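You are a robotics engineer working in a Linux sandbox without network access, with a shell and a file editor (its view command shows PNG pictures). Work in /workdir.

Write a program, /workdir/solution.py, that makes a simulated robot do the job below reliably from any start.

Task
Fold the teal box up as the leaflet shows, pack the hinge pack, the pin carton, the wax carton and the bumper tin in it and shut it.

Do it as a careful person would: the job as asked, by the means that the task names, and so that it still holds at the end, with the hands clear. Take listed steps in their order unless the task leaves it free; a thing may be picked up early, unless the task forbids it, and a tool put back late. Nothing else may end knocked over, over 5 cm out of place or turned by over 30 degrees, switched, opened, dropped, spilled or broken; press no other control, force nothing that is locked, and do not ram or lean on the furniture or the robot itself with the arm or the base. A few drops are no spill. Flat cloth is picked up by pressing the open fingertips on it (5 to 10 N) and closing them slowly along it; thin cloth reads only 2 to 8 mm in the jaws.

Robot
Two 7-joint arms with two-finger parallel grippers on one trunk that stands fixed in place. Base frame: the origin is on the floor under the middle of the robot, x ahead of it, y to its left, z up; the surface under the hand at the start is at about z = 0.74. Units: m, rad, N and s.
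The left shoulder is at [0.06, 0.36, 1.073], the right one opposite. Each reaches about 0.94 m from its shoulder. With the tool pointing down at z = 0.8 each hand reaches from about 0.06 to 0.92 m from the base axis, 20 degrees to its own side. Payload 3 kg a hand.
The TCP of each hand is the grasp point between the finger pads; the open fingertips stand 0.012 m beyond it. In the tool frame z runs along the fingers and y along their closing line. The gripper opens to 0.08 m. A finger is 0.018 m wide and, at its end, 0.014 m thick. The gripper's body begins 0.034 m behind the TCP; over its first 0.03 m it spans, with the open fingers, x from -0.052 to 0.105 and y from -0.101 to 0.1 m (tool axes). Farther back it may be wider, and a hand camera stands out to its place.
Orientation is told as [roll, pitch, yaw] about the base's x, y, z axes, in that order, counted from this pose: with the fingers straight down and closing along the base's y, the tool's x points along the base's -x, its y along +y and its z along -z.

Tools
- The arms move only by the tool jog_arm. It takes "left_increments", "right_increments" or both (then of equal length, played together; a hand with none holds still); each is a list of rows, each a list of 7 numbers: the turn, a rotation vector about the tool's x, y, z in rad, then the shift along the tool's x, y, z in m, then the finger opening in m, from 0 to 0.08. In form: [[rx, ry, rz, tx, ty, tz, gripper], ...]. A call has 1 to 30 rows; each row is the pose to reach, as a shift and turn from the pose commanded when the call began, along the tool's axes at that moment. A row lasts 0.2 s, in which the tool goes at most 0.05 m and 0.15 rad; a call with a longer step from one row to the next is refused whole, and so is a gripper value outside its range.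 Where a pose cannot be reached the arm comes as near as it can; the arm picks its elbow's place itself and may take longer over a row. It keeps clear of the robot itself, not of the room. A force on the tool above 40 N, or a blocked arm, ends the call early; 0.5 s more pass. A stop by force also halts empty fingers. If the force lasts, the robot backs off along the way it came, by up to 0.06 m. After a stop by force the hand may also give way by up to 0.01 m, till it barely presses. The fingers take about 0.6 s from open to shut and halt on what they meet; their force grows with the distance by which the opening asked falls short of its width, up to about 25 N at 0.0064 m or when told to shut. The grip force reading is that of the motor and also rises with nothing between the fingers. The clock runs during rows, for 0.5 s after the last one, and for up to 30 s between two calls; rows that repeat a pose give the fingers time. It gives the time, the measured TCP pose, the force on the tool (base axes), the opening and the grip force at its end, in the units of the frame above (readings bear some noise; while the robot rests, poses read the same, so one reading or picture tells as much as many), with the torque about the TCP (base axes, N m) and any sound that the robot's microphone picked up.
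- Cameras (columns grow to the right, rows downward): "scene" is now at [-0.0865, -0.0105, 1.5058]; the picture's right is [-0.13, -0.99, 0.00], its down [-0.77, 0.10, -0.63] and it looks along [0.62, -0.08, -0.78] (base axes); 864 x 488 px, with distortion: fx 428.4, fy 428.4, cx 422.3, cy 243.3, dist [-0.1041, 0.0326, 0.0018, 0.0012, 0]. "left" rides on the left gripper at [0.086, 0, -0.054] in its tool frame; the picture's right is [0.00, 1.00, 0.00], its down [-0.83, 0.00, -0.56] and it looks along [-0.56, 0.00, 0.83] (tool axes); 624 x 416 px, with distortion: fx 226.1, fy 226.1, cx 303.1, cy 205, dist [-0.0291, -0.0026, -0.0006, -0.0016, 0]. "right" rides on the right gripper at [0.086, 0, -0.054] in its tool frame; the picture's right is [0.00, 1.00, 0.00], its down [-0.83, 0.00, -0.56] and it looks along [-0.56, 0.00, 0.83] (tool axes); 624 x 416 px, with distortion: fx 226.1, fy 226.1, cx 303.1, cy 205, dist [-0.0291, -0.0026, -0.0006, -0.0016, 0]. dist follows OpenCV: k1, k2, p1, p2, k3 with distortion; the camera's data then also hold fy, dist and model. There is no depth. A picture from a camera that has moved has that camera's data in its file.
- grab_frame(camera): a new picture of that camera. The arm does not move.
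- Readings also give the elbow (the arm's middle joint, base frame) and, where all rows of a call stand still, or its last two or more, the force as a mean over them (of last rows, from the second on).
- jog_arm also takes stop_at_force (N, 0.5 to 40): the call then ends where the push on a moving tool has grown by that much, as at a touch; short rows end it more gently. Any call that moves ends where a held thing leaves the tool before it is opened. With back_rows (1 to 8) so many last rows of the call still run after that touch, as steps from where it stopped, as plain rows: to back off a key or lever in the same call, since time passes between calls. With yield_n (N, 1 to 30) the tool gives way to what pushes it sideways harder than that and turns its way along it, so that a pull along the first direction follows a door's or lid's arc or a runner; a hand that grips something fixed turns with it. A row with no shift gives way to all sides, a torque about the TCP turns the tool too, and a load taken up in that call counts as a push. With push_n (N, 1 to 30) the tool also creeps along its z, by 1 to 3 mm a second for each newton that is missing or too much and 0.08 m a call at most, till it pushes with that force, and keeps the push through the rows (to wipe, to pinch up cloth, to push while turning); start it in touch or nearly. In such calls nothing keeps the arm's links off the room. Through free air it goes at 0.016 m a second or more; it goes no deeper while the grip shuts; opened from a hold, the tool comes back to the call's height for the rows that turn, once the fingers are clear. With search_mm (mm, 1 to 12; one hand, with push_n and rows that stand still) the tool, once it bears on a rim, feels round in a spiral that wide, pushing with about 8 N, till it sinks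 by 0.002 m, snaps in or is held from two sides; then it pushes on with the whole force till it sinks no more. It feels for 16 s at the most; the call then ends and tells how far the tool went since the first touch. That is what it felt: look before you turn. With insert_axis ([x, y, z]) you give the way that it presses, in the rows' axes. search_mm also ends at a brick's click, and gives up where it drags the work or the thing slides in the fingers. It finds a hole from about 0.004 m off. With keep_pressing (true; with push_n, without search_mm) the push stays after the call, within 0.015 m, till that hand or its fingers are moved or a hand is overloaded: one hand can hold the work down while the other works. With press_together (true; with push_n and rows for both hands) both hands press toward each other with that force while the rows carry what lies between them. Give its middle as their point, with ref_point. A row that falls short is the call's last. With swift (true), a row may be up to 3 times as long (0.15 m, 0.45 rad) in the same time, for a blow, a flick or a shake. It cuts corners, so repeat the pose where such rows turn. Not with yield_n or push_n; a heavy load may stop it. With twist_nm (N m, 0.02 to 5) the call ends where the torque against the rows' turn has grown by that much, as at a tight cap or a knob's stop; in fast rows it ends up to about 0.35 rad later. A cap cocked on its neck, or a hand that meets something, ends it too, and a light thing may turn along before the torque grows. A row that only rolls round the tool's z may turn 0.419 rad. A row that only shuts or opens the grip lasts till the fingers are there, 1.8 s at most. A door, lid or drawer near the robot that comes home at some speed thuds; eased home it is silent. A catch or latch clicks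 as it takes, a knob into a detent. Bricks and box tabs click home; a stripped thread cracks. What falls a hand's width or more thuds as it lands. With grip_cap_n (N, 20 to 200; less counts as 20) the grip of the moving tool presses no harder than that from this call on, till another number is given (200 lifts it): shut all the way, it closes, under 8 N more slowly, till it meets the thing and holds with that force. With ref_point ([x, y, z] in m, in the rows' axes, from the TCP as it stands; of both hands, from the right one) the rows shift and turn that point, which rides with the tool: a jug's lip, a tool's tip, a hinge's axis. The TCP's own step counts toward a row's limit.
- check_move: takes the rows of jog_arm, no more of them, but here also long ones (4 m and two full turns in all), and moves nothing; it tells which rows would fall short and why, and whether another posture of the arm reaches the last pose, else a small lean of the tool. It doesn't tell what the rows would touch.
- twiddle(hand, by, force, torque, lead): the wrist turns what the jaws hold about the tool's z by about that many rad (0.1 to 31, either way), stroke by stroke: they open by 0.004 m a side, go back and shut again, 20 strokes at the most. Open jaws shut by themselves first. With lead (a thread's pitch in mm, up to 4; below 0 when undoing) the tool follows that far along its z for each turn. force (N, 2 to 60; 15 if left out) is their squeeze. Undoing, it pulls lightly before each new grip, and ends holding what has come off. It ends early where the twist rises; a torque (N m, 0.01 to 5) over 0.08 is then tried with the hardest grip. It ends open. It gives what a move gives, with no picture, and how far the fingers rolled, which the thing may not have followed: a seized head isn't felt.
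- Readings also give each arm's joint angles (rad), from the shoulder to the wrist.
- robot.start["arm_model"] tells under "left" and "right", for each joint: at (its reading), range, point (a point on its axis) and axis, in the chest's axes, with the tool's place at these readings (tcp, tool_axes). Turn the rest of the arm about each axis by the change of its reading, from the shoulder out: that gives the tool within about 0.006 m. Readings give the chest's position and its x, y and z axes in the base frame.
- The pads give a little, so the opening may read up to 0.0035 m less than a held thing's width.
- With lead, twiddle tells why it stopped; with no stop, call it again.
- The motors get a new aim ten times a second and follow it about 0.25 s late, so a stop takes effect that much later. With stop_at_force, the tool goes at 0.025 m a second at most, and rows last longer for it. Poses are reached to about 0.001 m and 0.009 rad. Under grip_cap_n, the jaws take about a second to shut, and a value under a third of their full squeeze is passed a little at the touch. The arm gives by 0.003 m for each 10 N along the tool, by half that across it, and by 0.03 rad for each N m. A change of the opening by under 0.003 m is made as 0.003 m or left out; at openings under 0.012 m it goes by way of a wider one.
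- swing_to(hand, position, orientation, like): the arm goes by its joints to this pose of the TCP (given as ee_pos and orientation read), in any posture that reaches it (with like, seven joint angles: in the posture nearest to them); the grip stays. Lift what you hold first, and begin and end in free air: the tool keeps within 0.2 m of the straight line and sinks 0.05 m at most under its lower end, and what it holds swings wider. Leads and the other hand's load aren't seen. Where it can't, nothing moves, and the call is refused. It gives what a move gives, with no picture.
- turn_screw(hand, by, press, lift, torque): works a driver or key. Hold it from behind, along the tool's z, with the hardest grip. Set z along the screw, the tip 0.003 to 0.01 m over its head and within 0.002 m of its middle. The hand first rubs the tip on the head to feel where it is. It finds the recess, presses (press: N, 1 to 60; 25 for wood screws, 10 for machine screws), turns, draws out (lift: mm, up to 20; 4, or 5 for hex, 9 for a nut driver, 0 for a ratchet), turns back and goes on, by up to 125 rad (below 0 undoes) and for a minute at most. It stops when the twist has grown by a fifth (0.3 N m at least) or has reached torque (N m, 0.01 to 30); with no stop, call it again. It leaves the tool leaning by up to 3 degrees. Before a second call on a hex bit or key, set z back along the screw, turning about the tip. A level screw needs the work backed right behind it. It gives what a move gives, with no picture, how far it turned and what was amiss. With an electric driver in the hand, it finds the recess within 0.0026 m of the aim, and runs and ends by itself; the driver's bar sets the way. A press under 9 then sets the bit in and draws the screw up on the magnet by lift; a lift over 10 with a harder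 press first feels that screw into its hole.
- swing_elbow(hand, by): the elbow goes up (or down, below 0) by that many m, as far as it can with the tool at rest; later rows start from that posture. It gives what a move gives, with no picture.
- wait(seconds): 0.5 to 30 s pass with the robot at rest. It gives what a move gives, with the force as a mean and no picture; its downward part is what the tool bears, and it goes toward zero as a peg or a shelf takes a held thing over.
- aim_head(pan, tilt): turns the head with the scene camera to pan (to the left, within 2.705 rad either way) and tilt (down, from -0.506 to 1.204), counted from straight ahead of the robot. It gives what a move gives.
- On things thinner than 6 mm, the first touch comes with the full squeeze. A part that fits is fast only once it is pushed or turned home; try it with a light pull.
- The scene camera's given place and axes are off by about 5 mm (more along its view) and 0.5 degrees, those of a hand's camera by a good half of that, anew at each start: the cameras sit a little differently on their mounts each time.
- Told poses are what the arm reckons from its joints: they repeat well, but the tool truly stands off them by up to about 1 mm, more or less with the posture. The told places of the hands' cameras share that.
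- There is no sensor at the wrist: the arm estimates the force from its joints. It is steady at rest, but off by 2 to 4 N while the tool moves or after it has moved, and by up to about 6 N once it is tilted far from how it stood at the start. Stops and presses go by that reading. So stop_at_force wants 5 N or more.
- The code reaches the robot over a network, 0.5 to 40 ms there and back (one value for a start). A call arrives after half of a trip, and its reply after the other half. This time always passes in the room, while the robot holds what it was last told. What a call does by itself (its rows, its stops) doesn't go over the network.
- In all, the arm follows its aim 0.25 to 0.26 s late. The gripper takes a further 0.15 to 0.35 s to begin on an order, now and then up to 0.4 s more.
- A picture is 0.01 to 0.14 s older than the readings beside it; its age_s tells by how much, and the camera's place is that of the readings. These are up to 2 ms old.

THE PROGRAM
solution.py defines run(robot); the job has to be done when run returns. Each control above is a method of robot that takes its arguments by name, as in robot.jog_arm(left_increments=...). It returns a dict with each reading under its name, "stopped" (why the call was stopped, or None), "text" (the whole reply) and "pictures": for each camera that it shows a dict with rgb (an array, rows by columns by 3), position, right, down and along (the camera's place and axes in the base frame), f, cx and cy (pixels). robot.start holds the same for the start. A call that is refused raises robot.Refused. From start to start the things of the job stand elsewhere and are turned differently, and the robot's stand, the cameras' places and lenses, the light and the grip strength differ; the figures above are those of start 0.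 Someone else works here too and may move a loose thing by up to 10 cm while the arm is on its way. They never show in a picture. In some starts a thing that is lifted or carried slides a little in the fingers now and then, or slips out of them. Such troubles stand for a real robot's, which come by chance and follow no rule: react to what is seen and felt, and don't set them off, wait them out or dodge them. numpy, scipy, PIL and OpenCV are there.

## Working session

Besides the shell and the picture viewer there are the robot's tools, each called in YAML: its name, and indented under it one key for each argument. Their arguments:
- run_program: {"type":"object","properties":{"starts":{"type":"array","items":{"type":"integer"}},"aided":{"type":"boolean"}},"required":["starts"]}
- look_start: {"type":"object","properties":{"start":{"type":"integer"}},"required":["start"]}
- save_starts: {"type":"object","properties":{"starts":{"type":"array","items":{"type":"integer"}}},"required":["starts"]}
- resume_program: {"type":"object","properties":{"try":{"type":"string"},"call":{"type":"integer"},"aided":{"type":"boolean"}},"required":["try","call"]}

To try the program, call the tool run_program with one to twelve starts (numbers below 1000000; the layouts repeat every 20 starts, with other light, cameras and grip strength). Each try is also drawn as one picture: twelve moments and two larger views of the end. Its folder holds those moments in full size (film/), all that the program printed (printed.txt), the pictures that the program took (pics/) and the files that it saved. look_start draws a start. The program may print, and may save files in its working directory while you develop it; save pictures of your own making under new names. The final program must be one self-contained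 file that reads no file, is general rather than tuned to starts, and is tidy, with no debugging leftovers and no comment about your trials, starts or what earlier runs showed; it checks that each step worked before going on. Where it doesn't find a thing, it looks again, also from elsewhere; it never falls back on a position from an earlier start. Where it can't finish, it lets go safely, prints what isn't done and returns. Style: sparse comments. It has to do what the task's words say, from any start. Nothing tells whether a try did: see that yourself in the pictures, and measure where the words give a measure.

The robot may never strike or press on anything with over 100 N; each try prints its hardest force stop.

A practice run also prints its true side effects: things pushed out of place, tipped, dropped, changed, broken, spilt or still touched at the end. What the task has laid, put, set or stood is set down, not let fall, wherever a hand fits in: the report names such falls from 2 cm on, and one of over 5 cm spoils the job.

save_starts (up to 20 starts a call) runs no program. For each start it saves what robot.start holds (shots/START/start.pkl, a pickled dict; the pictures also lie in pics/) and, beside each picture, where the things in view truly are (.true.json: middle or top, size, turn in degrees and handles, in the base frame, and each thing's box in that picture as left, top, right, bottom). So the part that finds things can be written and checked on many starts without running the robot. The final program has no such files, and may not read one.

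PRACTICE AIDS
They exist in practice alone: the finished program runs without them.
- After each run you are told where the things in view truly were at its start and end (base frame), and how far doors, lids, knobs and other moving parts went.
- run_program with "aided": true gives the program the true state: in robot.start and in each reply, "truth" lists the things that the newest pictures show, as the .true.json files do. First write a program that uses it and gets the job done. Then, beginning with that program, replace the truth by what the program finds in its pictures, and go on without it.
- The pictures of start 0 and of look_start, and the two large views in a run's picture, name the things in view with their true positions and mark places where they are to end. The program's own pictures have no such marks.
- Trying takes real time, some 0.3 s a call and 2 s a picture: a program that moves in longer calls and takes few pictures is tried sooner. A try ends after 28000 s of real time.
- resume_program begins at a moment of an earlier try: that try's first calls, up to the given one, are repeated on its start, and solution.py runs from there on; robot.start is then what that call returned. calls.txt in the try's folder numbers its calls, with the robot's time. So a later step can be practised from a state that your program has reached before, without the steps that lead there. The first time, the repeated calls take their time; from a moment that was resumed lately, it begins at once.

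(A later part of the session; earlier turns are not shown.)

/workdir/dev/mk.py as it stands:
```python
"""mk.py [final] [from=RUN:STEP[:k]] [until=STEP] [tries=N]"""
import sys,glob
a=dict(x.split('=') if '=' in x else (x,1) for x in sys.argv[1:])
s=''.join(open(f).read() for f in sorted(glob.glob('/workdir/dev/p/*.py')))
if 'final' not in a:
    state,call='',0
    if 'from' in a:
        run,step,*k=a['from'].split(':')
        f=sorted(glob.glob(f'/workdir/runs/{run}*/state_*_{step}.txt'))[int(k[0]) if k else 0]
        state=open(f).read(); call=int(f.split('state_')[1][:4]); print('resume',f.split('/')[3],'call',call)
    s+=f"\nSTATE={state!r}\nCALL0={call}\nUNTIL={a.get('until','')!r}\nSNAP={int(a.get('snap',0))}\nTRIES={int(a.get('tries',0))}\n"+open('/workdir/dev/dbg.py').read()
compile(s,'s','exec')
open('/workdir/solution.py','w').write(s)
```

```bash
cd /workdir && sed -n 1,440p dev/p/d_job.py
```

```text
# ---------------------------------------------------------------- the job

def both(name, angle, *more):
    return {(name, s, *more): angle for s in (-1, 1)}


def polar(angle):
    return vec(0, cos(angle), sin(angle))


def on_lid(angle, along, back=90):
    return vec(0, BASE_V, HALF) + WALL * polar(back) + along * polar(angle)


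STRIP = ('front', 'top', 'inner')
TRAY = both('side', 89) | both('ear', 89.5, -1) | {'front': 89.5, 'top': 84, 'inner': 95.5}
OPEN = TRAY | both('ear', 86, 1) | both('wing', 88) | {'flap': 51, 'back': 36, 'lid': 0}
CURLED = [dict(zip(STRIP, angles)) for angles in ((0, 0, 0), (45, 0, 0), (52, 58, 10), (52, 58, 46), (32, 60, 30))]
SWUNG = [dict(zip(('back', 'lid', 'flap'), angles)) for angles in
         ((45, 10, 55), (45, 30, 60), (50, 45, 60), (60, 55, 60), (75, 65, 65), (87, 70, 70), (88, 80, 88), (88, 92, 88))]
LID_PLAY = {'back': 8, 'lid': 3, 'flap': 4}
CARD, DOUBLE_WALL = 0.003, 0.0094
GRIP_U = 0.03
LEANS = (0, 10, 20, 30)
IN_VIEW = vec(0.47, -0.22, 1.02)
STAND_BY = (vec(0.45, 0.15, 1.21), ACROSS['left'] @ DOWN, 0.08)


class Job:
    def __init__(self, robot):
        self.robot = robot
        self.arms = Arms(robot)
        self.fixes = {camera: np.zeros(6) for camera in MOUNT_PLAY}
        self.box = self.bench = self.held = None
        self.places = {}
        self.packed, self.sighted = set(), set()
        self.calibrated = False

    def steps(self):
        return [('find the blank', self.survey, 4),
                ('fold the sides up', self.fold_sides, 8),
                ('fold the ears in', self.fold_ears, 4),
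                ('roll the front wall in', self.roll_front, 5),
                ('fold the wings and the flap', self.fold_lid, 8),
                ('raise the back wall', self.raise_back, 4),
                ('pack the things', self.pack, 16),
                ('shut the lid', self.shut, 4)]

    def at(self, point, lean, grip=None, side=0.0):
        return pose_at(self.box, point, lean, grip, side)

    def left(self, *poses, **options):
        return self.arms.move({'left': poses}, **options)

    def right(self, *poses, **options):
        return self.arms.move({'right': poses}, **options)

    def release(self, hand):
        """Open the hand and draw it back along its fingers."""
        if hand not in self.arms.parked:
            position, axes = self.arms.aim[hand]
            with suppress(Retry, self.robot.Refused):
                self.arms.move({hand: fingers(self.arms.width(hand) + 0.014)}, hold=3)
                self.arms.move({hand: [(position - 0.07 * axes[:, 2], None, None)]}, step=0.02)

    def let_go(self):
        """Set down what is still held, and take both hands away."""
        hand, self.arms.laden = self.arms.laden, None
        with suppress(Retry, self.robot.Refused):
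            self.arms.wait(1)
            if self.held and self.arms.width('right') > 0.001:
                self.release('left')
                with suppress(Retry, self.robot.Refused):
                    self.arms.park('left')
                self.set_down()
            elif hand and self.arms.width(hand) > 0.015:
                position = self.arms.aim[hand][0]
                self.arms.move({hand: [(vec(*position[:2], TABLE + TIP + GRIP_Z), None, None)]},
                               step=0.005, stop_at_force=6)
        self.held = None
        for hand in HANDS:
            self.release(hand)
        for hand in HANDS:
            with suppress(Retry, self.robot.Refused):
                self.arms.park(hand)

    # ---- looking

    def look(self, camera):
        return View(camera, self.robot.grab_frame(camera=camera)['pictures'][camera], self.fixes[camera])

    def locate(self, cameras=('scene',), loose=None, folds=({},), views=None, least=0.45):
        """Measure the box on the table anew, trying each of the folds; the first camera is the scene camera."""
        views = views or [self.look(camera) for camera in cameras]
        guesses = [self.box.folded(fold) for fold in folds]
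        box = max((fit_box(views, guess, loose) for guess in guesses), key=lambda b: b.found)
        if box.found < least + 0.15:
            rough = [search_box(views[0], guess.fold) or guess for guess in guesses]
            box = max(box, *(fit_box(views, guess, loose) for guess in rough), key=lambda b: b.found)
        if box.found < least:
            raise Retry('the box is not seen as it should be')
        moved = length(box.origin - self.box.origin)
        self.box = box
        return moved

    def spot_things(self, view):
        for thing in THINGS:
            if thing not in self.packed:
                place, score = thing.find(view, self.bench.holds)
                known = self.places.get(thing)
                # A thing's place is kept unless the view is good enough to better it.
                doubt = 0.04 if score < 0.65 else 0.012 if view.camera == 'scene' else 0
                if score > 0.25 and (known is None or length(place[:2] - known[:2]) > doubt):
                    self.places[thing] = place
                    if thing not in self.sighted:
                        self.sighted.add(thing)
                        self.bench.strike([thing.corners(place)])

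    def search_things(self):
        self.arms.park(*HANDS)
        self.spot_things(self.look('scene'))
        for hand, across, yaw in (('right', 0.25, 180), ('left', 0.45, -180), ('right', 0.2, 0), ('left', 0.45, 0)):
            if all(thing in self.places for thing in THINGS):
                return
            self.arms.swing(hand, vec(0.6, self.bench.right + across, 1.07), yaw)
            self.spot_things(self.look(hand))
            self.arms.park(hand)
        lost = [thing.name for thing in THINGS if thing not in self.places]
        if lost:
            raise Retry('not found: ' + ', '.join(lost))

    def survey(self):
        self.arms.park(*HANDS)
        for pan in (-0.2, -0.55, 0.15):
            self.arms.note(self.robot.aim_head(pan=pan, tilt=0.9))
            view = self.look('scene')
            rough = search_box(view, {})
            self.box = rough and fit_box([view], rough)
            if self.box and self.box.found > 0.55:
                break
        else:
            raise Retry('the blank is not seen')
        earlier = [View(camera, self.robot.start['pictures'][camera]) for camera in HANDS]
        self.box = fit_box([view] + earlier, self.box, fixes=self.fixes)
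        self.bench = Bench(view, self.box)
        self.arms.table_corner = vec(self.bench.near, self.bench.right)
        for view in earlier + [view]:
            self.spot_things(view)

    def calibrate(self):
        """Learn how the cameras sit by viewing the flat blank with each hand at two yaws."""
        views = [self.look('scene')]
        for hand, shots in (('left', ((0, 0.12), (-90, 0.16))), ('right', ((90, -0.03), (0, 0.02)))):
            for yaw, v in shots:
                self.arms.hover(hand, self.at((0, v, 0.2), rz(yaw)), yaw)
                views.append(self.look(hand))
            self.arms.park(hand)
        fixes = dict(self.fixes)
        box = fit_box(views, self.box, fixes=fixes)
        if min(fit_box([view], box, shift=1e-5, reaches=(3,)).found for view in views) < 0.6:
            raise Retry('the views of the blank disagree')
        self.box, self.fixes, self.calibrated = box, fixes, True

    # ---- carrying things

    def obstacles(self, box, but=None):
        heights = np.maximum(self.bench.heights, box_heights(box))
        for thing, place in self.places.items():
            if thing is not but:
                heights = np.maximum(heights, paint(blank_map(), thing.corners(place), thing.size[2] + CARD))
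        return cv2.dilate(heights, disc(1)), cv2.dilate(heights, disc(3))

    def grasps(self, thing, place, obstacles, hands=HANDS, leans=(0,)):
        """The ways to hold the thing at this place, best first."""
        ways = []
        yaws = range(0, 360, 15) if thing.round else (place[2], place[2] + 180)
        for hand, yaw, lean in product(hands, yaws, leans):
            yaw = wrist_yaw(hand, place, yaw)
            if yaw is not None and reaches(hand, place, yaw, lean):
                for spare in (0.022, 0.011):
                    opening = thing.size[1] + spare
                    tight, wide = (room(h, underside(opening, lean), place, GRIP_Z, yaw) for h in obstacles)
                    cost = (0 if wide > 0 else 1.5 if tight > 0 else 3 - 100 * tight) + 0.7 * (spare < 0.02)
                    cost += 0.2 * (hand == 'left') + lean / 100 + abs(yaw - (90 if hand == 'right' else -90)) / 1000
                    ways.append(Grasp(cost, hand, yaw, lean, opening))
        return sorted(ways)

    def packing_grasps(self, thing, place, tray, obstacles):
        hands = [hand for hand in HANDS if reaches(hand, tray.world((*thing.slot, 0)))]
        return [way for way in self.grasps(thing, place, obstacles, hands) if way.cost < 3]

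    def approach(self, thing, way):
        """Bring the hand close over the thing, measuring its place on the way."""
        place, hand = self.places[thing], way.hand
        for height, play in ((0.2, 0.02), (0.07, 0.008)):
            self.arms.hover(hand, way.pose(place, height, grip=way.opening), way.yaw)
            seen, score = thing.find(self.look(hand), lambda p: length(p[:2] - place[:2]) < 0.16)
            if score < 0.5:
                del self.places[thing]
                raise Retry(f'the {thing.name} is not where it was')
            turned = 0 if thing.round or not way.opening else wrap(2 * (seen[2] - way.yaw)) / 2
            moved = length(seen[:2] - place[:2])
            self.places[thing] = place = seen
            if moved > play or abs(turned) > 20:
                raise Retry(f'the {thing.name} lies otherwise than planned for')
            way.yaw += turned
        return place

    def nudge(self, thing):
        """Draw a thing that can't be gripped into the open, with the shut fingertips on its top."""
        place, top = self.places[thing], thing.size[2]
        heights = self.obstacles(self.box, thing)[0]
        blocked = (heights > 0.01) | ~self.bench.free
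        clearance = cv2.distanceTransform((~blocked).astype(np.uint8), cv2.DIST_L2, 5)
        routes = [np.linspace(place, place + 0.05 * vec(cos(a), sin(a), 0), 6) for a in range(0, 360, 15)]
        goal = max(routes, key=lambda route: (clearance[cells(route)].min() + clearance[cells(route[-1])])
                   * any(reaches(hand, route[-1]) for hand in HANDS))[-1]
        ways = [Grasp(lean / 1e4 - min(0.01, *(room(heights, underside(0, lean), p, top, yaw) for p in (place, goal))),
                      hand, wrist_yaw(hand, place, yaw), lean, 0)
                for hand, yaw, lean in product(HANDS, range(0, 360, 30), LEANS)
                if wrist_yaw(hand, place, yaw) is not None and all(reaches(hand, p, yaw, lean) for p in (place, goal))]
        if not ways:
            raise Retry(f'the {thing.name} is out of reach')
        way = min(ways)
        place = self.approach(thing, way)
        self.arms.move({way.hand: [way.pose(place, 0.06)]}, step=0.02)
        self.arms.move({way.hand: [way.pose(place, top - 0.004)]}, step=0.003, stop_at_force=6)
        height = self.arms.pose(way.hand)[0][2] - way.pose(place, 0.0015)[0][2]
        self.arms.move({way.hand: [way.pose(place, height)]})
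        self.arms.move({way.hand: [way.pose(goal, height)]}, step=0.005, stop_at_force=12)
        self.arms.move({way.hand: [way.pose(goal, 0.2)]}, step=0.02)
        del self.places[thing]

    def take(self, thing, way):
        place, hand = self.approach(thing, way), way.hand
        self.arms.move({hand: [way.pose(place, 0.07)]}, step=0.02)
        if not self.arms.move({hand: [way.pose(place, GRIP_Z)]}, step=0.005, stop_at_force=8):
            raise Retry(f'a finger met something beside the {thing.name}')
        self.arms.clamp(hand, thing.size[1] - 0.001, 0.004, cap=20)
        self.arms.laden = hand

    def carry(self, thing, way, goal, goal_yaw):
        """Take the held thing to above the goal, as low as the things on the way allow."""
        start, end = vec(*self.places.pop(thing)[:2], way.yaw), vec(*goal[:2], goal_yaw)
        heights = self.obstacles(self.box)[1]
        load = thing.shape * (1, 1, 0) - GRIP_Z * UP
        points = np.vstack([underside(thing.size[1], way.lean), load, load * (0.5, 0.5, 1)])
        straight = np.linspace(start, end, 14)
        beside = vec(min(start[0], self.box.origin[0] + 0.23), *end[1:])
        bent = np.vstack([np.linspace(start, beside, 12), np.linspace(beside, end, 8)[1:]])
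        height, route = next(((height, route) for height, route in product((0.045, 0.075, 0.1, 0.15), (straight, bent))
                              if all(reaches(way.hand, p, p[2], way.lean) for p in route[2:-2])
                              and all(room(heights, points, p, height, p[2]) > 0.01 for p in route)), (0.22, straight))
        self.arms.move({way.hand: [way.pose(start, 0.025)]}, step=0.01)
        self.arms.move({way.hand: [way.pose(p, height, p[2]) for p in route]}, step=0.03)
        self.arms.check_grip(way.hand, thing.size[1] - 0.001, 0.004)
        way.yaw = goal_yaw
        return height

    def put(self, thing, way, goal, height, floor):
        hand = way.hand
        self.arms.move({hand: [way.pose(goal, height), way.pose(goal, GRIP_Z + 0.03)]}, step=0.02)
        self.arms.move({hand: [way.pose(goal, GRIP_Z + floor)]}, step=0.004, stop_at_force=6)
        self.arms.laden = None
        self.arms.move({hand: fingers(thing.size[1] + 0.006)}, hold=3)
        self.arms.move({hand: [way.pose(goal, 0.06)]}, step=0.02)
        self.arms.move({hand: [way.pose(goal, 0.2, grip=0.08)]})
        self.places[thing] = vec(*goal[:2], way.yaw)

    def put_aside(self, thing, busy, tray):
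        """Move a thing to the nearest free spot from which it can be packed later."""
        place = self.places[thing]
        now, later = self.obstacles(self.box, thing), self.obstacles(tray, thing)
        others = blank_map()
        for other, there in self.places.items():
            if other is not thing:
                paint(others, other.corners(there), 1)
        ways = {(way.hand, way.lean): way for way in self.grasps(thing, place, now, leans=LEANS)[::-1]}
        ways = sorted(way for way in ways.values() if way.cost < 3.6)
        for (gap, limit), way in product(((8, 1), (3, 1), (1, 3)), ways):
            taken = grow(~self.bench.free | busy | grow(others, gap), thing.size[0] / 2 / CELL + 1)
            spots = [spot for spot in GRID[::3, ::3][~taken[::3, ::3]]
                     if any(reaches(hand, spot + (0.015, 0)) for hand in HANDS)]
            for spot, spot_yaw in product(sorted(spots, key=lambda p: length(p - place[:2])),
                                          (0,) if thing.round else (90, 0, way.yaw)):
                goal = vec(*spot, spot_yaw)
                yaws = [lay.yaw for lay in self.grasps(thing, goal, now, [way.hand], [way.lean]) if lay.cost < limit]
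                if yaws and any(w.cost < limit for w in self.packing_grasps(thing, goal, tray, later)):
                    self.take(thing, way)
                    height = self.carry(thing, way, goal, min(yaws, key=lambda yaw: abs(yaw - way.yaw)))
                    self.put(thing, way, goal, height, 0)
                    return
        self.nudge(thing)

    def easiest(self, things):
        def cost(thing):
            ways = self.grasps(thing, self.places[thing], self.obstacles(self.box, thing), leans=LEANS)
            return ways[0].cost if ways else np.inf

        return min(things, key=cost)

    def clear_space(self):
        """Move the things off the blank, out of its way and out of the hands' working room."""
        for _ in range(10):
            self.search_things()
            goal, busy = self.bench.fold_place, blank_map()
            paint(busy, [goal.world((u, v, 0)) for u in (-0.16, 0.16) for v in (-0.2, 0.5)], 1)
            for t in np.linspace(0, 1.2, 13):
                origin = self.box.origin + t * (goal.origin - self.box.origin)
                for outline in Box(origin, rz(self.box.yaw * (1 - t)), self.box.fold).outlines():
                    paint(busy, outline, 1)
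            busy = grow(busy, 3)
            in_way = [thing for thing, place in self.places.items()
                      if busy[paint(blank_map(), thing.corners(place), 1) > 0].any()]
            if not in_way:
                return
            try:
                self.put_aside(self.easiest(in_way), grow(busy, 2), self.bench.tray_place.folded(OPEN))
            except Retry as trouble:
                print('Clearing the table:', trouble)
                self.let_go()
            self.arms.park(*HANDS)
            self.locate()
        raise Retry('things are still in the way')

    # ---- folding

    def at_edge(self):
        shift = self.bench.fold_place.origin - self.box.origin
        return abs(shift[0]) < 0.02 and -0.008 < shift[1] < 0.015 and abs(self.box.yaw) < 5

    def slide_blank(self):
        """Draw the blank with the fingertips till it lies square, its front strip over the table's edge."""
        flat = max(self.box.fold.values()) < 10
        for _ in range(12):
            self.arms.park(*HANDS)
            self.locate(loose=None if flat else both('side', 10))
            self.clear_space()
            if self.at_edge():
                return
            box = self.box
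            shift, spin = self.bench.fold_place.origin - box.origin, wrap(-box.yaw)
            # The fingertips creep over the card, and must not get as far as a slot or crease.
            share = min(1.3, 0.13 / (length(shift) + 0.16 * abs(spin) * D))
            path = [Box(box.origin + t * shift, rz(box.yaw + t * spin)) for t in np.linspace(0, share, 7)]
            # The right hand leans, because its wrist would lie straight this near to its shoulder.
            spots = {hand: (vec(0, v, z), lean) for hand, v, z, lean in
                     (('left', 0.22, 0, ACROSS['left']), ('right', 0.005, 0.002, ry(15)))
                     if all(self.bench.holds(b.world((0, v, 0)), 0.06) for b in path)}
            if len(spots) == 2 and (abs(spin) < 4 or not flat):
                del spots['right']
            if not spots:
                raise GiveUp('the blank lies too far over the edge to be drawn')
            square = rz(np.clip(box.yaw, -45, 45) - box.yaw)

            def poses(boxes, z):
                return {hand: [pose_at(b, spot + z * UP, square @ lean, 0.08) for b in boxes]
                        for hand, (spot, lean) in spots.items()}

            for hand, (pose,) in poses([box], 0.2).items():
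                self.arms.hover(hand, pose, -90 if hand == 'left' else 0)
            self.arms.move(poses([box], 0.012))
            self.arms.move(poses([box], HALF), step=0.003)
            self.arms.move(poses(path, HALF), step=0.005, stop_at_force=15)
            self.arms.move({hand: [(self.arms.aim[hand][0] + 0.03 * UP, None, None)] for hand in spots}, step=0.015)
            self.box = path[4].folded(box.fold)
        raise Retry('the blank does not follow the fingers')

    def hold_at(self, box, lift=0.0):
        """Pose of the right hand that puts the card it holds at box."""
        tip, lean = self.held
        return pose_at(box, tip + lift * UP, lean)

    def set_down(self):
        tip, lean = self.held
        flat = self.box.fold['front'] < 45
        self.box = (self.bench.fold_place if flat else self.bench.tray_place).folded(self.box.fold)
        rest = self.at(tip, lean @ rx(-11) if flat else lean)
        self.right(self.hold_at(self.box, 0.2), self.hold_at(self.box, 0.06), step=0.02)
        self.right(self.hold_at(self.box, 0.025), rest, step=0.005, stop_at_force=12)
        if length(self.arms.aim['right'][0] - rest[0]) > 0.004:
            self.held = None
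            raise Retry('the card met the table too soon')

    def check_hold(self):
        """Hold the card level, see whether it has slid in the right hand, and allow for that."""
        box = Box(IN_VIEW, STRAIGHT, self.box.fold)
        self.left(STAND_BY)
        self.right(self.hold_at(box), step=0.03)
        loose = {'back': 3, 'lid': 3} | {name: 8 for name in HINGES if 30 < box.fold[name] < 80}
        flat = box.fold['front'] < 45
        if flat:
            guess = Box(IN_VIEW - (0, 0.007, 0.039), rx(-20), box.fold | dict.fromkeys(STRIP, -10))
            loose |= dict.fromkeys(STRIP, 3)
            self.arms.check_grip('right', CARD, 0.0017)
        else:
            guess = Box(IN_VIEW, rx(-1), box.fold)
            self.arms.check_grip('right', DOUBLE_WALL, 0.002)
        seen = fit_box([self.look('scene'), self.look('left')], guess, loose, aloft=True)
        if seen.found < 0.35:
            raise Retry('the card is not seen in the hand')
        self.box.fold |= {name: seen.fold[name] for name in loose if box.fold[name] > 30}
        # The flat blank droops, so only a slide in its own plane can be told.
        slid = (seen.origin - guess.origin) * (1, 1, not flat)
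        turned = rz(seen.yaw) if flat else seen.axes @ guess.axes.T
        twist = angle_between(turned, STRAIGHT) / D
        if length(slid) > 0.005 or twist > 2:
            tip, lean = self.held
            self.held = (turned.T @ (tip - slid), turned.T @ lean)
        if length(slid) > 0.012 or twist > 5:
            raise Retry('the card has slid in the hand')

    def fold_aloft(self, name, v, place, tilts, top, sag, hold):
        """The right hand holds the card in the air and tilts it; the left hand folds one panel to top degrees.

        The spot v of the crease stays at the origin of place.
        """
        panel = PANELS[name]
        outward = np.cross(UP, panel.axis)
        hinge = panel.hinge + (0, v, 0)
        grip = ACROSS['left'] if outward[0] else STRAIGHT

        def tilted(tilt):
            axes = place.axes @ turn(panel.axis, tilt)
            return self.hold_at(Box(place.origin - axes @ (hinge - sag * UP), axes))

        def pinch(angle, opening=None, depth=0.021):
            return pose_at(place, depth * turn(panel.axis, angle) @ outward, turn(panel.axis, angle - 90) @ grip, opening)

        self.check_hold()
        start = self.box.fold[name]
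        tilt = max(tilts[1], tilts[0] - start)
        self.right(tilted(tilt), step=0.03)
        self.left(pinch(90, 0.08, 0.12), pinch(45 + (tilt + start) / 2, depth=0.11), pinch(tilt + start, depth=0.09))
        self.left(pinch(tilt + start), step=0.02)
        self.arms.clamp('left', CARD, 0.0017)
        both_ways = np.linspace((tilt, start), (tilts[1], top), 13)[1:]
        self.arms.move({'left': [pinch(a + b) for a, b in both_ways], 'right': [tilted(a) for a, _ in both_ways]})
```

```bash
cd /workdir && sed -n 441,920p dev/p/d_job.py
```

```text
        self.arms.wait(hold)
        rest = tilts[1] + 0.59 * top
        self.left(*map(pinch, np.linspace(tilts[1] + top, rest, 6)), pinch(rest, 0.06), hold=3)
        self.left(pinch(rest, depth=0.09), pinch(90, depth=0.12))
        self.box.fold[name] = 0.5 * top

    def fold_sides(self):
        self.slide_blank()
        if not self.calibrated:
            self.calibrate()
        tip, away = vec(0, -0.15, HALF), vec(0, -0.08, 0)
        self.arms.hover('right', self.at(tip + away + 0.2 * UP, rx(45), 0.05), 0)
        self.right(self.at(tip + away + 0.1 * UP, LEVEL), self.at(tip + away, LEVEL))
        if self.locate() > 0.01:
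            raise Retry('the blank has moved')
        self.right(self.at(tip + away, LEVEL), self.at(tip, LEVEL), step=0.02)
        self.arms.clamp('right', CARD, 0.0017)
        self.held, self.arms.laden = (tip, rx(11) @ LEVEL), 'right'
        self.right(self.hold_at(self.box, 0.03), self.hold_at(self.box, 0.2), step=0.02)
        self.arms.hover('left', STAND_BY, -90)
        for s, place in ((-1, Box((0.42, -0.15, 1.04), STRAIGHT)), (1, Box((0.48, -0.13, 1.04), rz(20)))):
            if self.box.fold['side', s] < 50:
                self.fold_aloft(('side', s), 0.04, place, (55, 10), 120, 0.012, 8)
        self.check_hold()
        self.set_down()
        tip, self.held, self.arms.laden = self.held[0], None, None
        self.right(*fingers(0.05), hold=3)
        self.right(self.at(tip + away, LEVEL), self.at(tip + away + 0.15 * UP, LEVEL),
                   self.at((0, -0.15, 0.28), rx(30)))
        self.arms.park('left')
        self.overlook(both('side', 12))
        if min(self.box.fold['side', s] for s in (-1, 1)) < 45:
            raise Retry('a side has not stayed up')

    def overlook(self, loose, folds=({},), spot=(0, -0.02, 0.2)):
        """Measure the box with the scene camera and from above."""
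        self.arms.hover('right', self.at(spot, ACROSS['right'], 0.08), 90)
        self.locate(('scene', 'right'), loose, folds)

    def take_stock(self, loose, folds=({},)):
        """Measure the half-folded blank, unless that has just been done, and draw it back if it has strayed."""
        if 'right' in self.arms.parked:
            self.overlook(loose, folds)
        if not self.at_edge():
            self.slide_blank()
            self.overlook(loose)

    def press(self, v):
        if 'left' in self.arms.parked:
            self.arms.hover('left', self.at((0, v, 0.2), ACROSS['left'], 0.08), -90)
        self.left(self.at((0, v, 0.08), ACROSS['left'], 0.08), self.at((0, v, 0.012), ACROSS['left']))
        self.left(self.at((0, v, -0.002), ACROSS['left']), step=0.003)

    def crease_side(self, s, top):
        radius = 0.034

        def finger(out, z):
            return self.at((s * (SIDE_U + out), 0.03, z), ry(12 * (s < 0)) @ ACROSS['right'], 0, s * FINGER)

        def behind(a):
            return finger(radius * cos(a) + HALF * sin(a), HALF + radius * sin(a) - HALF * cos(a))

        out = WALL * cos(self.box.fold['side', s]) + 0.012
        self.right(finger(out, 0.1), finger(out, 0.024))
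        self.right(finger(0.005, radius - 0.002), *map(behind, (95, 110, 125)), step=0.015)
        self.right(behind(135), behind(top), step=0.005)
        self.arms.wait(8)
        self.right(*map(behind, (125, 110, 95)), finger(out, radius), finger(out, 0.1), step=0.015)
        self.box.fold['side', s] = 80

    def fold_ear(self, s, e, top, radius, z):
        start = self.box.fold['ear', s, e]
        yaw = 90 if s * e < 0 or top < 140 else -90

        def pinch(a, height=z, opening=None, out=0.0):
            point = vec(s * (SIDE_U + out - radius * sin(a)), e * (EAR_V + radius * cos(a)), height)
            return self.at(point, rz(yaw + s * e * a), opening)

        out = z * cos(self.box.fold['side', s])
        self.right((None, None, 0.04), self.at((s * 0.05, e * 0.06, 0.1), rz(0 if yaw < 0 else 90)),
                   pinch(start, 0.085, out=out), pinch(start, out=out))
        self.right(pinch(start))
        self.arms.clamp('right', CARD, 0.0017)
        self.right(*map(pinch, np.linspace(start, top, 21)), hold=1)
        self.arms.wait(8)
        rest = 0.77 * top - 20
        self.right(*map(pinch, np.linspace(top, rest, 8)), pinch(rest, opening=0.02), hold=2)
        self.right(pinch(rest, 0.085), self.at((s * 0.05, e * 0.06, 0.1), rz(90)))
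        self.box.fold['ear', s, e] = rest - 4

    def fold_ears(self):
        """Crease the sides till they stay nearly upright, then turn the four ears in."""
        loose = both('side', 8) | both('ear', 10, -1) | both('ear', 10, 1)
        for attempt in range(4):
            self.take_stock(loose)
            sides = [s for s in (-1, 1) if self.box.fold['side', s] < 76]
            front, back = ([s for s in (-1, 1) if self.box.fold['ear', s, e] < least] for e, least in ((-1, 73), (1, 82)))
            if not sides + front + back:
                return
            if attempt == 3:
                raise Retry('the sides or ears spring back too far')
            if sides + front:
                self.press(0.19)
                for s in sides:
                    self.crease_side(s, 143 + 4 * attempt)
                for s in front:
                    self.fold_ear(s, -1, 135 + 4 * attempt, 0.04, 0.024)
                self.withdraw('left', (0, 0, 0.012), (0, 0, 0.08))
            if back:
                self.press(0.318)
                for s in back:
                    self.fold_ear(s, 1, 150 + 3 * attempt, 0.046, 0.032)
                self.withdraw('left', (0, 0, 0.012), (0, 0, 0.08))
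            self.arms.park('left')
            self.overlook(loose)

    def roll_front(self):
        """Push the front wall up, roll its strip over the ears and press the tabs into the base."""
        self.take_stock(dict.fromkeys(STRIP, 10), [{}, *CURLED, TRAY])
        if self.box.fold['front'] < 84:
            self.arms.clicks = 0
            self.curl_strip()
            self.close_strip()
        else:
            self.right(self.astride(0.2, 0.03), self.astride(0.07))
        self.press_tabs()
        self.arms.park('left')
        self.overlook({'front': 10}, [*CURLED, TRAY])
        if self.box.fold['front'] < 84 or self.arms.clicks < 2:
            raise Retry('the front wall has not latched')
        self.box = self.box.folded(TRAY)

    def astride(self, z, opening=None):
        return self.at((GRIP_U, -0.083, z), STRAIGHT, opening)

    def over_wall(self, v, z, lean, opening=0.04):
        """Pose of the right hand astride the front wall, by the edge of its inner fingertip."""
        return self.at((GRIP_U, v, z), rx(lean), opening, opening / 2)

    def curl_strip(self):
        def under(wall, roll, lean):
            point = vec(GRIP_U, -BASE_V, HALF) + WALL * polar(180 - wall) + 0.036 * polar(180 - wall - roll)
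            return self.at(point + HALF * polar(270 - wall - roll), rx(lean), 0.04, 0.02 + FINGER)

        wall, curled = self.box.fold['front'], self.box.fold['top'] > 30
        rising = [under(a, 0, np.interp(a, (20, 90), (90, 45))) for a in np.linspace(wall - 8, 90, 14)]
        away = self.box.axes @ (0, -0.06, 0)
        if curled:
            self.arms.hover('right', self.over_wall(-0.1, 0.2, 30, 0.06), 0)
        else:
            position, axes, opening = rising[0]
            self.arms.hover('right', (position + away + 0.25 * UP, rx(-45) @ axes, opening), 0)
            self.right((position + away + 0.15 * UP, axes, None))
        lean = rx(-24) @ ACROSS['left']
        self.arms.hover('left', self.at((0.03, 0.14, 0.2), lean, 0.04), -90)
        self.left(self.at((0.1, 0.08, 0.09), lean), self.at((0.1, 0.055, 0.018), lean), self.at((SIDE_U, 0.055, 0.018), lean))
        self.arms.clamp('left', CARD, 0.0017)
        self.left(self.at((SIDE_U, 0.055, 0.014), lean), step=0.002)

        if curled:
            self.right(self.over_wall(-0.1, 0.1, 30, 0.06), self.over_wall(-0.088, 0.06, 30, 0.06), step=0.02)
            self.right(self.over_wall(-0.038, 0.06, 30, 0.06), self.over_wall(-0.055, 0.05, 30), step=0.004)
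        else:
            self.right((position + away, axes, None), rising[0])
            self.right(*rising, step=0.015)
            self.right(*[under(90, b, 45 - b / 4) for b in (25, 45, 60)], step=0.005, hold=1)
            # Small strokes let the strip slide down the finger instead of sticking to it.
            for v, z in ((-0.06, 0.06), (-0.057, 0.056), (-0.056, 0.052), (-0.056, 0.048), (-0.056, 0.044)):
                strokes = ((-0.008, 0.003), (0, 0.002), (-0.008, 0.001), (0, 0))
                self.right(*[self.over_wall(v + dv, z + dz, 30) for dv, dz in strokes], step=0.004)
        self.right(self.over_wall(-0.056, 0.042, 30), step=0.004)
        self.left(*fingers(0.04), hold=2)
        self.left(self.at((SIDE_U, 0.085, 0.095), lean), self.at((0.03, 0.3, 0.25), ACROSS['left']))

    def close_strip(self):
        def pinch(opening):
            # Leaning, the inner finger rises as it closes, which keeps the tabs from jamming on the base.
            return self.at((GRIP_U, -0.0925, 0.02), rx(-12), opening, -opening / 2)

        self.right(*[self.over_wall(*p) for p in ((-0.054, 0.038, 20), (-0.052, 0.033, 10), (-0.051, 0.028, 0))],
                   step=0.004, hold=1)
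        self.right(self.over_wall(-0.05, 0.02, -6), pinch(0.042), step=0.003, hold=1)
        for opening in (0.032, 0.026, 0.02, 0.014):
            self.right(pinch(opening), step=0.003, hold=2)

    def press_tabs(self):
        """The jaws keep the tabs over their slots, loosely enough to slide, while the palm presses on the wall."""
        self.right(self.astride(0.018), step=0.003)
        for _ in range(5):
            self.right(*fingers(0), hold=3)
            width = self.arms.width('right')
            self.right(*fingers(width + 0.004), hold=3)
            if width < 0.0115:
                break
        if abs(width - DOUBLE_WALL) > 0.005:
            raise Retry('the inner wall does not come home')
        for squeeze, z in ((0.0015, -0.002), (0.0025, -0.004), (0.001, -0.003), (0.004, -0.005)):
            if self.arms.clicks < 2:
                self.right(self.astride(0.009), step=0.004)
                self.right(*fingers(min(width, DOUBLE_WALL) - squeeze), hold=4)
                self.right(self.astride(z), step=0.002, hold=1)
                self.right(*fingers(0.013), hold=3)
        self.right(self.astride(0.008), self.astride(0.001), step=0.003, hold=2)
        self.right(self.astride(0.012, 0.03), self.at((GRIP_U, -0.075, 0.02), STRAIGHT, 0.06), hold=2)
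        self.right(self.at((GRIP_U, -0.075, 0.1), STRAIGHT), step=0.015)

    def crease_wing(self, s, end):
        """One fingertip pins the lid, the other draws the wing over as the jaws close."""
        def jaws(opening, z=-0.001, lean=None):
            tilt = ry(-s * (lean or np.interp(opening, (0.05, 0.08), (24, 15))))
            point = vec(s * (WING_U - 0.0615), 0.22, z) + tilt @ (s * (FINGER + opening / 2), 0, 0)
            return self.at(point, tilt @ ACROSS['left'], opening)

        self.left(jaws(0.08, 0.09), jaws(0.08, 0.012))
        self.left(jaws(0.08), step=0.003)
        self.left(*map(jaws, np.linspace(0.076, end, 15)), hold=2)
        self.arms.wait(8)
        self.left(*[jaws(opening, lean=24) for opening in np.linspace(end, 0.064, 12)], hold=1)
        self.left(jaws(0.064, 0.012, 24), jaws(0.064, 0.09, 24))

    def grip_wall(self):
        self.arms.hover('right', self.astride(0.2, 0.03), self.box.yaw)
        self.right(self.astride(0.066))
        self.right(self.astride(0.016), step=0.015)
        self.right(self.astride(0.004), step=0.003)
        self.arms.clamp('right', DOUBLE_WALL, 0.002)
        self.held, self.arms.laden = (vec(GRIP_U, -0.083, 0.006), STRAIGHT), 'right'

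    def leave_wall(self):
        self.held = self.arms.laden = None
        self.right(*fingers(0.03), hold=3)
        self.right(self.astride(0.106))

    def settle_tray(self):
        """Draw the open tray back by its front wall if it has strayed."""
        goal = self.bench.tray_place.folded(self.box.fold)
        if length(self.box.origin - goal.origin) > 0.04 or abs(self.box.yaw) > 10:
            self.grip_wall()
            self.right(self.hold_at(goal), step=0.008)
            self.box = goal
            self.leave_wall()
            self.overlook(LID_PLAY)

    def fold_lid(self):
        """Holding the tray by its front wall, fold the wings and the flap up."""
        if 'right' in self.arms.parked:
            self.overlook(both('wing', 20) | LID_PLAY | {'flap': 20})
        self.grip_wall()
        self.right(self.hold_at(self.box, 0.03), self.hold_at(self.box, 0.2), step=0.02)
        self.arms.hover('left', STAND_BY, -90)
        for name, v, place, tilts, top, hold in ((('wing', -1), 0.23, Box((0.45, 0.03, 1.07), STRAIGHT), (45, 5), 120, 2),
                                                 (('wing', 1), 0.23, Box((0.48, 0.03, 1.07), rz(40)), (15, 0), 120, 2),
                                                 ('flap', 0, Box((0.5, 0.03, 1.07), STRAIGHT), (40, 0), 96, 0.5)):
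            if self.box.fold[name] < 40:
                self.fold_aloft(name, v, place, tilts, top, 0.01, hold)
        self.check_hold()
        self.set_down()

        for attempt in range(5):
            self.left(self.at((0, 0.24, 0.14), ACROSS['left'], 0.08))
            self.locate(('scene', 'left'), loose=both('wing', 10) | {'flap': 10})
            wide = [s for s in (-1, 1) if self.box.fold['wing', s] < (87 if attempt < 4 else 84)]
            if not wide and self.box.fold['flap'] > 35:
                self.arms.park('left')
                return
            for s in wide:
                self.crease_wing(s, 0.02 - 0.003 * min(attempt, 3))
                self.box.fold['wing', s] = 88
        raise Retry('the flap or a wing does not stay up')

    def raise_back(self):
        """Tip the tray over its back edge, so that the table bends the back wall up."""
        def tipped(angle):
            pivot = vec(0, BASE_V, HALF)
            origin = self.box.world(pivot - rx(-angle) @ pivot + min(0.001, angle / 1e4) * UP)
            return self.hold_at(Box(origin, self.box.axes @ rx(-angle)))

        if not self.held:
            self.overlook(LID_PLAY, [{'back': 0, 'lid': 0}, {'back': 36, 'lid': 0}])
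            self.settle_tray()
            self.grip_wall()
        self.right(*map(tipped, np.linspace(0, 93, 20)))
        self.arms.wait(8)
        self.right(*map(tipped, np.linspace(93, 0, 20)))
        self.leave_wall()
        self.overlook(LID_PLAY, [{'back': 36, 'lid': 0}])
        if self.box.fold['back'] + self.box.fold['lid'] < 27:
            raise Retry('the back wall has not stayed up')

    # ---- packing and shutting

    def in_tray(self, thing, place):
        corners = self.box.local(thing.corners(place))
        return abs(corners[:, 0]).max() < 0.09 and -0.075 < corners[:, 1].min() and corners[:, 1].max() < 0.084

    def check_tray(self, view):
        seen = {}
        for thing in THINGS:
            place, score = thing.find(view, lambda p: abs(self.box.local(p)[:2]).max() < 0.1, TABLE + CARD)
            if score > 0.5:
                seen[thing] = place
        covered = {thing for thing in self.packed - set(seen)
                   if any(length(self.places[thing][:2] - place[:2]) < 0.04 for place in seen.values())}
        self.packed = covered | {thing for thing, place in seen.items() if self.in_tray(thing, place)}
        self.places = {thing: place for thing, place in self.places.items()
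                       if thing in covered or not self.in_tray(thing, place)} | seen

    def free_slot(self, thing):
        """The spot in the tray with room for the thing and the fingers that is nearest to its own."""
        heights = blank_map()
        for other in self.packed:
            paint(heights, other.corners(self.places[other]), other.size[2])
        long, wide = thing.size[0] / 2, thing.size[1] / 2 + 0.003 + FINGER
        points = np.array([(x, y, 0) for x in np.linspace(-1, 1, 15) for y in np.linspace(-1, 1, 15)])
        points = np.vstack([points * (long, thing.size[1] / 2, 0), points * (0.009, wide, 0)])
        spots = [thing.slot, *product(np.linspace(wide - 0.074, 0.074 - wide, 15), np.linspace(long - 0.066, 0.072 - long, 19))]
        spots = sorted((vec(*spot, 0) for spot in spots), key=lambda spot: length(spot[:2] - thing.slot))
        return next((spot for spot in spots if room(heights, points, self.box.world(spot), 0, self.box.yaw + 90) >= 0), spots[0])

    def pack(self):
        if 'right' in self.arms.parked:
            self.overlook(LID_PLAY)
        self.settle_tray()
        self.check_tray(self.look('right'))
        for _ in range(10):
            if len(self.packed) == len(THINGS):
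                return
            self.search_things()
            self.locate(loose=LID_PLAY)
            todo = [thing for thing in THINGS if thing not in self.packed]
            ways = [(way, thing) for thing in todo for way in
                    self.packing_grasps(thing, self.places[thing], self.box, self.obstacles(self.box, thing))]
            if not ways:
                self.put_aside(self.easiest(todo), grow(box_heights(self.box) > 0, 15), self.box)
                continue
            way, thing = min(ways, key=lambda pair: pair[0])
            self.take(thing, way)
            slot, across = self.free_slot(thing), 90 if way.hand == 'right' else -90
            height = self.carry(thing, way, self.box.world(slot), self.box.yaw + across)
            views = [self.look('scene'), self.look(way.hand)]
            here = self.arms.pose(way.hand)[0]
            held, score = thing.find(views[1], lambda p: length(p[:2] - here[:2]) < 0.06, TABLE + height - GRIP_Z)
            slid = 0 if score < 0.6 else np.clip((held[:2] - here[:2]) @ self.box.axes[:2, 1], -0.04, 0.04)
            with suppress(Retry):
                self.locate(loose=LID_PLAY, views=views)
            way.yaw = self.box.yaw + across
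            self.put(thing, way, self.box.world(slot - (0, slid * (abs(slid) > 0.004), 0)), height, CARD)
            self.check_tray(self.look(way.hand))
        raise Retry('the things are not all in the box')

    def lid_angle(self):
        self.arms.park('left')
        self.overlook({'back': 3, 'lid': 10, 'flap': 6}, [{}, *SWUNG], (0, -0.09, 0.24))
        return self.box.fold['back'] + self.box.fold['lid']

    def saddle(self, angle, gap=0.0, lift=0.0):
        """Pose of the left hand with one finger behind the top of the back wall and the other on the lid."""
        behind = vec(0, BASE_V + HALF, WALL - 0.008)
        depth = HALF + (on_lid(angle, 0) - behind) @ polar(angle - 90)
        return self.at(behind + (0, gap, lift), rx(angle - 180 - np.arcsin(depth / 0.08) / D), 0.08, 0.04)

    def poke(self, point):
        """Pose of the right hand that puts the edge of its leading finger on a point of the box."""
        return self.at(point, rx(35), 0.03, 0.015 + FINGER)

    def swing_lid(self, start):
        """Push the lid over with one finger. While its own crease is stiff, the back wall rises first."""
        rest, flap = self.box.fold['back'], self.box.fold['flap']

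        def back(angle):
            return min(90, rest + 0.87 * (angle - start))

        def push(angle, gap=0.0):
            marks = (35, 60, 120, 130, 140, 150)
            along = np.interp(angle, marks, (0.15, 0.15, 0.15, 0.135, 0.115, 0.1))
            lean = np.interp(angle, marks, (44, 50, 50, 42, 33, 26))
            point = on_lid(angle, along, back(angle)) + (HALF + gap) * polar(angle - 90)
            return self.at(point, rx(-lean), 0.08, -0.04 - FINGER)

        position, axes, _ = push(start)
        overhang = max(0, 0.013 * cos(start)) + max(0, 0.04 * cos(start + flap))
        behind = position + self.box.axes @ (0, overhang + 0.022, 0.008)
        self.arms.hover('left', (behind + 0.14 * UP, axes, 0.08), 0)
        self.left((behind, axes, None))
        self.left(push(start, 0.008), push(start), step=0.01)
        stages = [start] + [a for a in (65, 95, 120, 140, 150) if a > start + 5]
        for a, b in zip(stages, stages[1:]):
            self.left(*map(push, np.linspace(a, b, 7)), step=0.012, stop_at_force=15)
            self.follow_lid(back(b), b)

    def prop_lid(self, start):
        """Once the lid is creased, the back wall has to be pushed up itself, and the box backed meanwhile."""
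        low = max(start, 123)
        stop = vec(0, -BASE_V - 2 * HALF, 0.04)
        self.arms.hover('right', self.poke(stop + (0, -0.06, 0.18)), 0)
        self.right(self.poke(stop + (0, -0.03, 0.03)), self.poke(stop + (0, -0.015, 0)))
        self.right(self.poke(stop), step=0.005)
        gap = 0.08 + 0.2 * max(0, cos(start))
        self.arms.hover('left', self.saddle(low, gap, 0.18), 0)
        self.left(self.saddle(low, gap), step=0.02)
        self.left(self.saddle(low, 0.001), self.saddle(max(low, 135), 0.001), step=0.005, stop_at_force=15)
        self.withdraw('right', (0, -0.01, 0), (0, -0.12, 0.04))
        self.left(*[self.saddle(a, 0.001) for a in (140, 145, 150) if a > low], step=0.005, stop_at_force=15)
        self.follow_lid(90, 150)

    def follow_lid(self, back, angle):
        if self.arms.reply['stopped']:
            raise Retry('the lid is caught')
        if self.locate(loose={'back': 10, 'lid': 10, 'flap': 10}, folds=[{'back': back, 'lid': angle - back}], least=0.25) > 0.02:
            raise Retry('the box slides away')

    def tuck_flap(self, flap):
        """The left hand brings the lid down while the right one tucks the flap in behind the front wall."""
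        def tuck(angle, bend, gap=0.0):
            along = np.interp(angle, (156, 164, 168, 172), (0.028, 0.026, 0.021, 0.011))
            return self.poke(on_lid(angle, LID) + along * polar(angle + bend) + (HALF + gap) * polar(angle + bend - 90))

        self.left(self.saddle(156, 0.006, 0.002), step=0.008)
        for top in (115, 120, 125):
            self.left(self.saddle(156), step=0.004)
            position, axes, opening = tuck(156, flap, 0.03)
            self.arms.hover('right', (position + self.box.axes @ (0, -0.08, 0.05), axes, opening), 0)
            self.right((position, axes, None), tuck(156, flap), step=0.02)
            self.right(*[tuck(156, bend) for bend in np.linspace(flap, top, 5)], step=0.004, hold=1)
            path = ((160, top), (164, top), (167, top), (170, top - 5), (172, top - 8))
            free = self.arms.move({'left': [self.saddle(angle) for angle, _ in path], 'right': [tuck(*p) for p in path]},
                                  step=0.002, hold=1, stop_at_force=18)
            self.withdraw('right', (0, -0.01, 0.002), (0, -0.1, 0.06))
            if free and self.left(self.saddle(177), step=0.002, stop_at_force=14):
                break
        self.withdraw('left', (0, 0.005, 0.012), (0, 0.05, 0.1))

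    def withdraw(self, hand, little, far):
        position = self.arms.aim[hand][0]
        self.arms.move({hand: [(position + self.box.axes @ little, None, None)]}, step=0.004)
        self.arms.move({hand: [(position + self.box.axes @ far, None, None)]})

    def shut(self):
        angle = self.lid_angle()
        if angle < 60:
            self.settle_tray()
        if angle < 160:
            flap = min(self.box.fold['flap'], 80)
            self.arms.park('right')
            (self.swing_lid if self.box.fold['lid'] < 20 else self.prop_lid)(angle)
            self.tuck_flap(flap)
            if self.lid_angle() < 160:
                raise Retry('the flap has not gone in')
        self.right(self.at((0, -0.055, 0.1), ACROSS['right'], 0.06))
        self.right(self.at((0, -0.055, WALL), ACROSS['right']), step=0.004, stop_at_force=14)
        self.arms.wait(5)
        self.withdraw('right', (0, 0, 0.012), (0, -0.03, 0.17))
        angle = self.lid_angle()
        self.arms.park('right')
        if angle < 177:
            raise Retry('the lid has not stayed shut')

    def attempt(self, name, step, attempts):
        for _ in range(attempts):
            try:
                step()
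                return True
            except (Retry, GiveUp, self.robot.Refused) as trouble:
                print(f'Trouble in the step "{name}": {trouble}')
                self.let_go()
                if isinstance(trouble, GiveUp):
                    break
        return False

    def perform(self, steps):
        for index, step in enumerate(steps):
            if not self.attempt(*step):
                print('Not done:', '; '.join(name for name, _, _ in steps[index:]))
                return
        print('The box is folded, packed and shut.')


def run(robot):
    job = Job(robot)
    job.perform(job.steps())
```

```bash
cd /workdir && python dev/mk.py && cat dev/sum.sh dev/f.sh dev/l.sh && ls runs | tail -8
```

```text
#!/bin/bash
# sum.sh RUN : troubles of each start
for d in /workdir/runs/$1*; do echo "=== $(basename $d) $(grep -E '^end' $d/log.txt)"; grep -E "^!!|STOP|REFUSED|heard" $d/log.txt | grep -v -E "as much as was asked|packed and shut|STOP.*left the tool.*XX" | sed -E 's/ q=\[[^]]*\]//g; s/; the commanded pose.*one//' | cut -c1-${2:-170}; done
#!/bin/bash
# f.sh RUN A B [width] : log lines from call A to call B
sed -E 's/ q=\[[^]]*\]//g; s/; the commanded pose.*//' /workdir/runs/$1*/log.txt | awk -v a=$2 -v b=$3 '{ if (match($0,/^#[0-9]+/)) n=substr($0,2,RLENGTH-1)+0; if (n>=a && n<=b) print }' | grep -v " swi " | cut -c1-${4:-160}
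#!/bin/bash
# l.sh RUN N : last N log lines without joints
sed -E 's/ q=\[[^]]*\]//g' /workdir/runs/$1*/log.txt | tail -${2:-40} | cut -c1-${3:-170}
070_start7
071_start7
072_start100
072_start101
072_start106
072_start108
072_start109
072_start110
```

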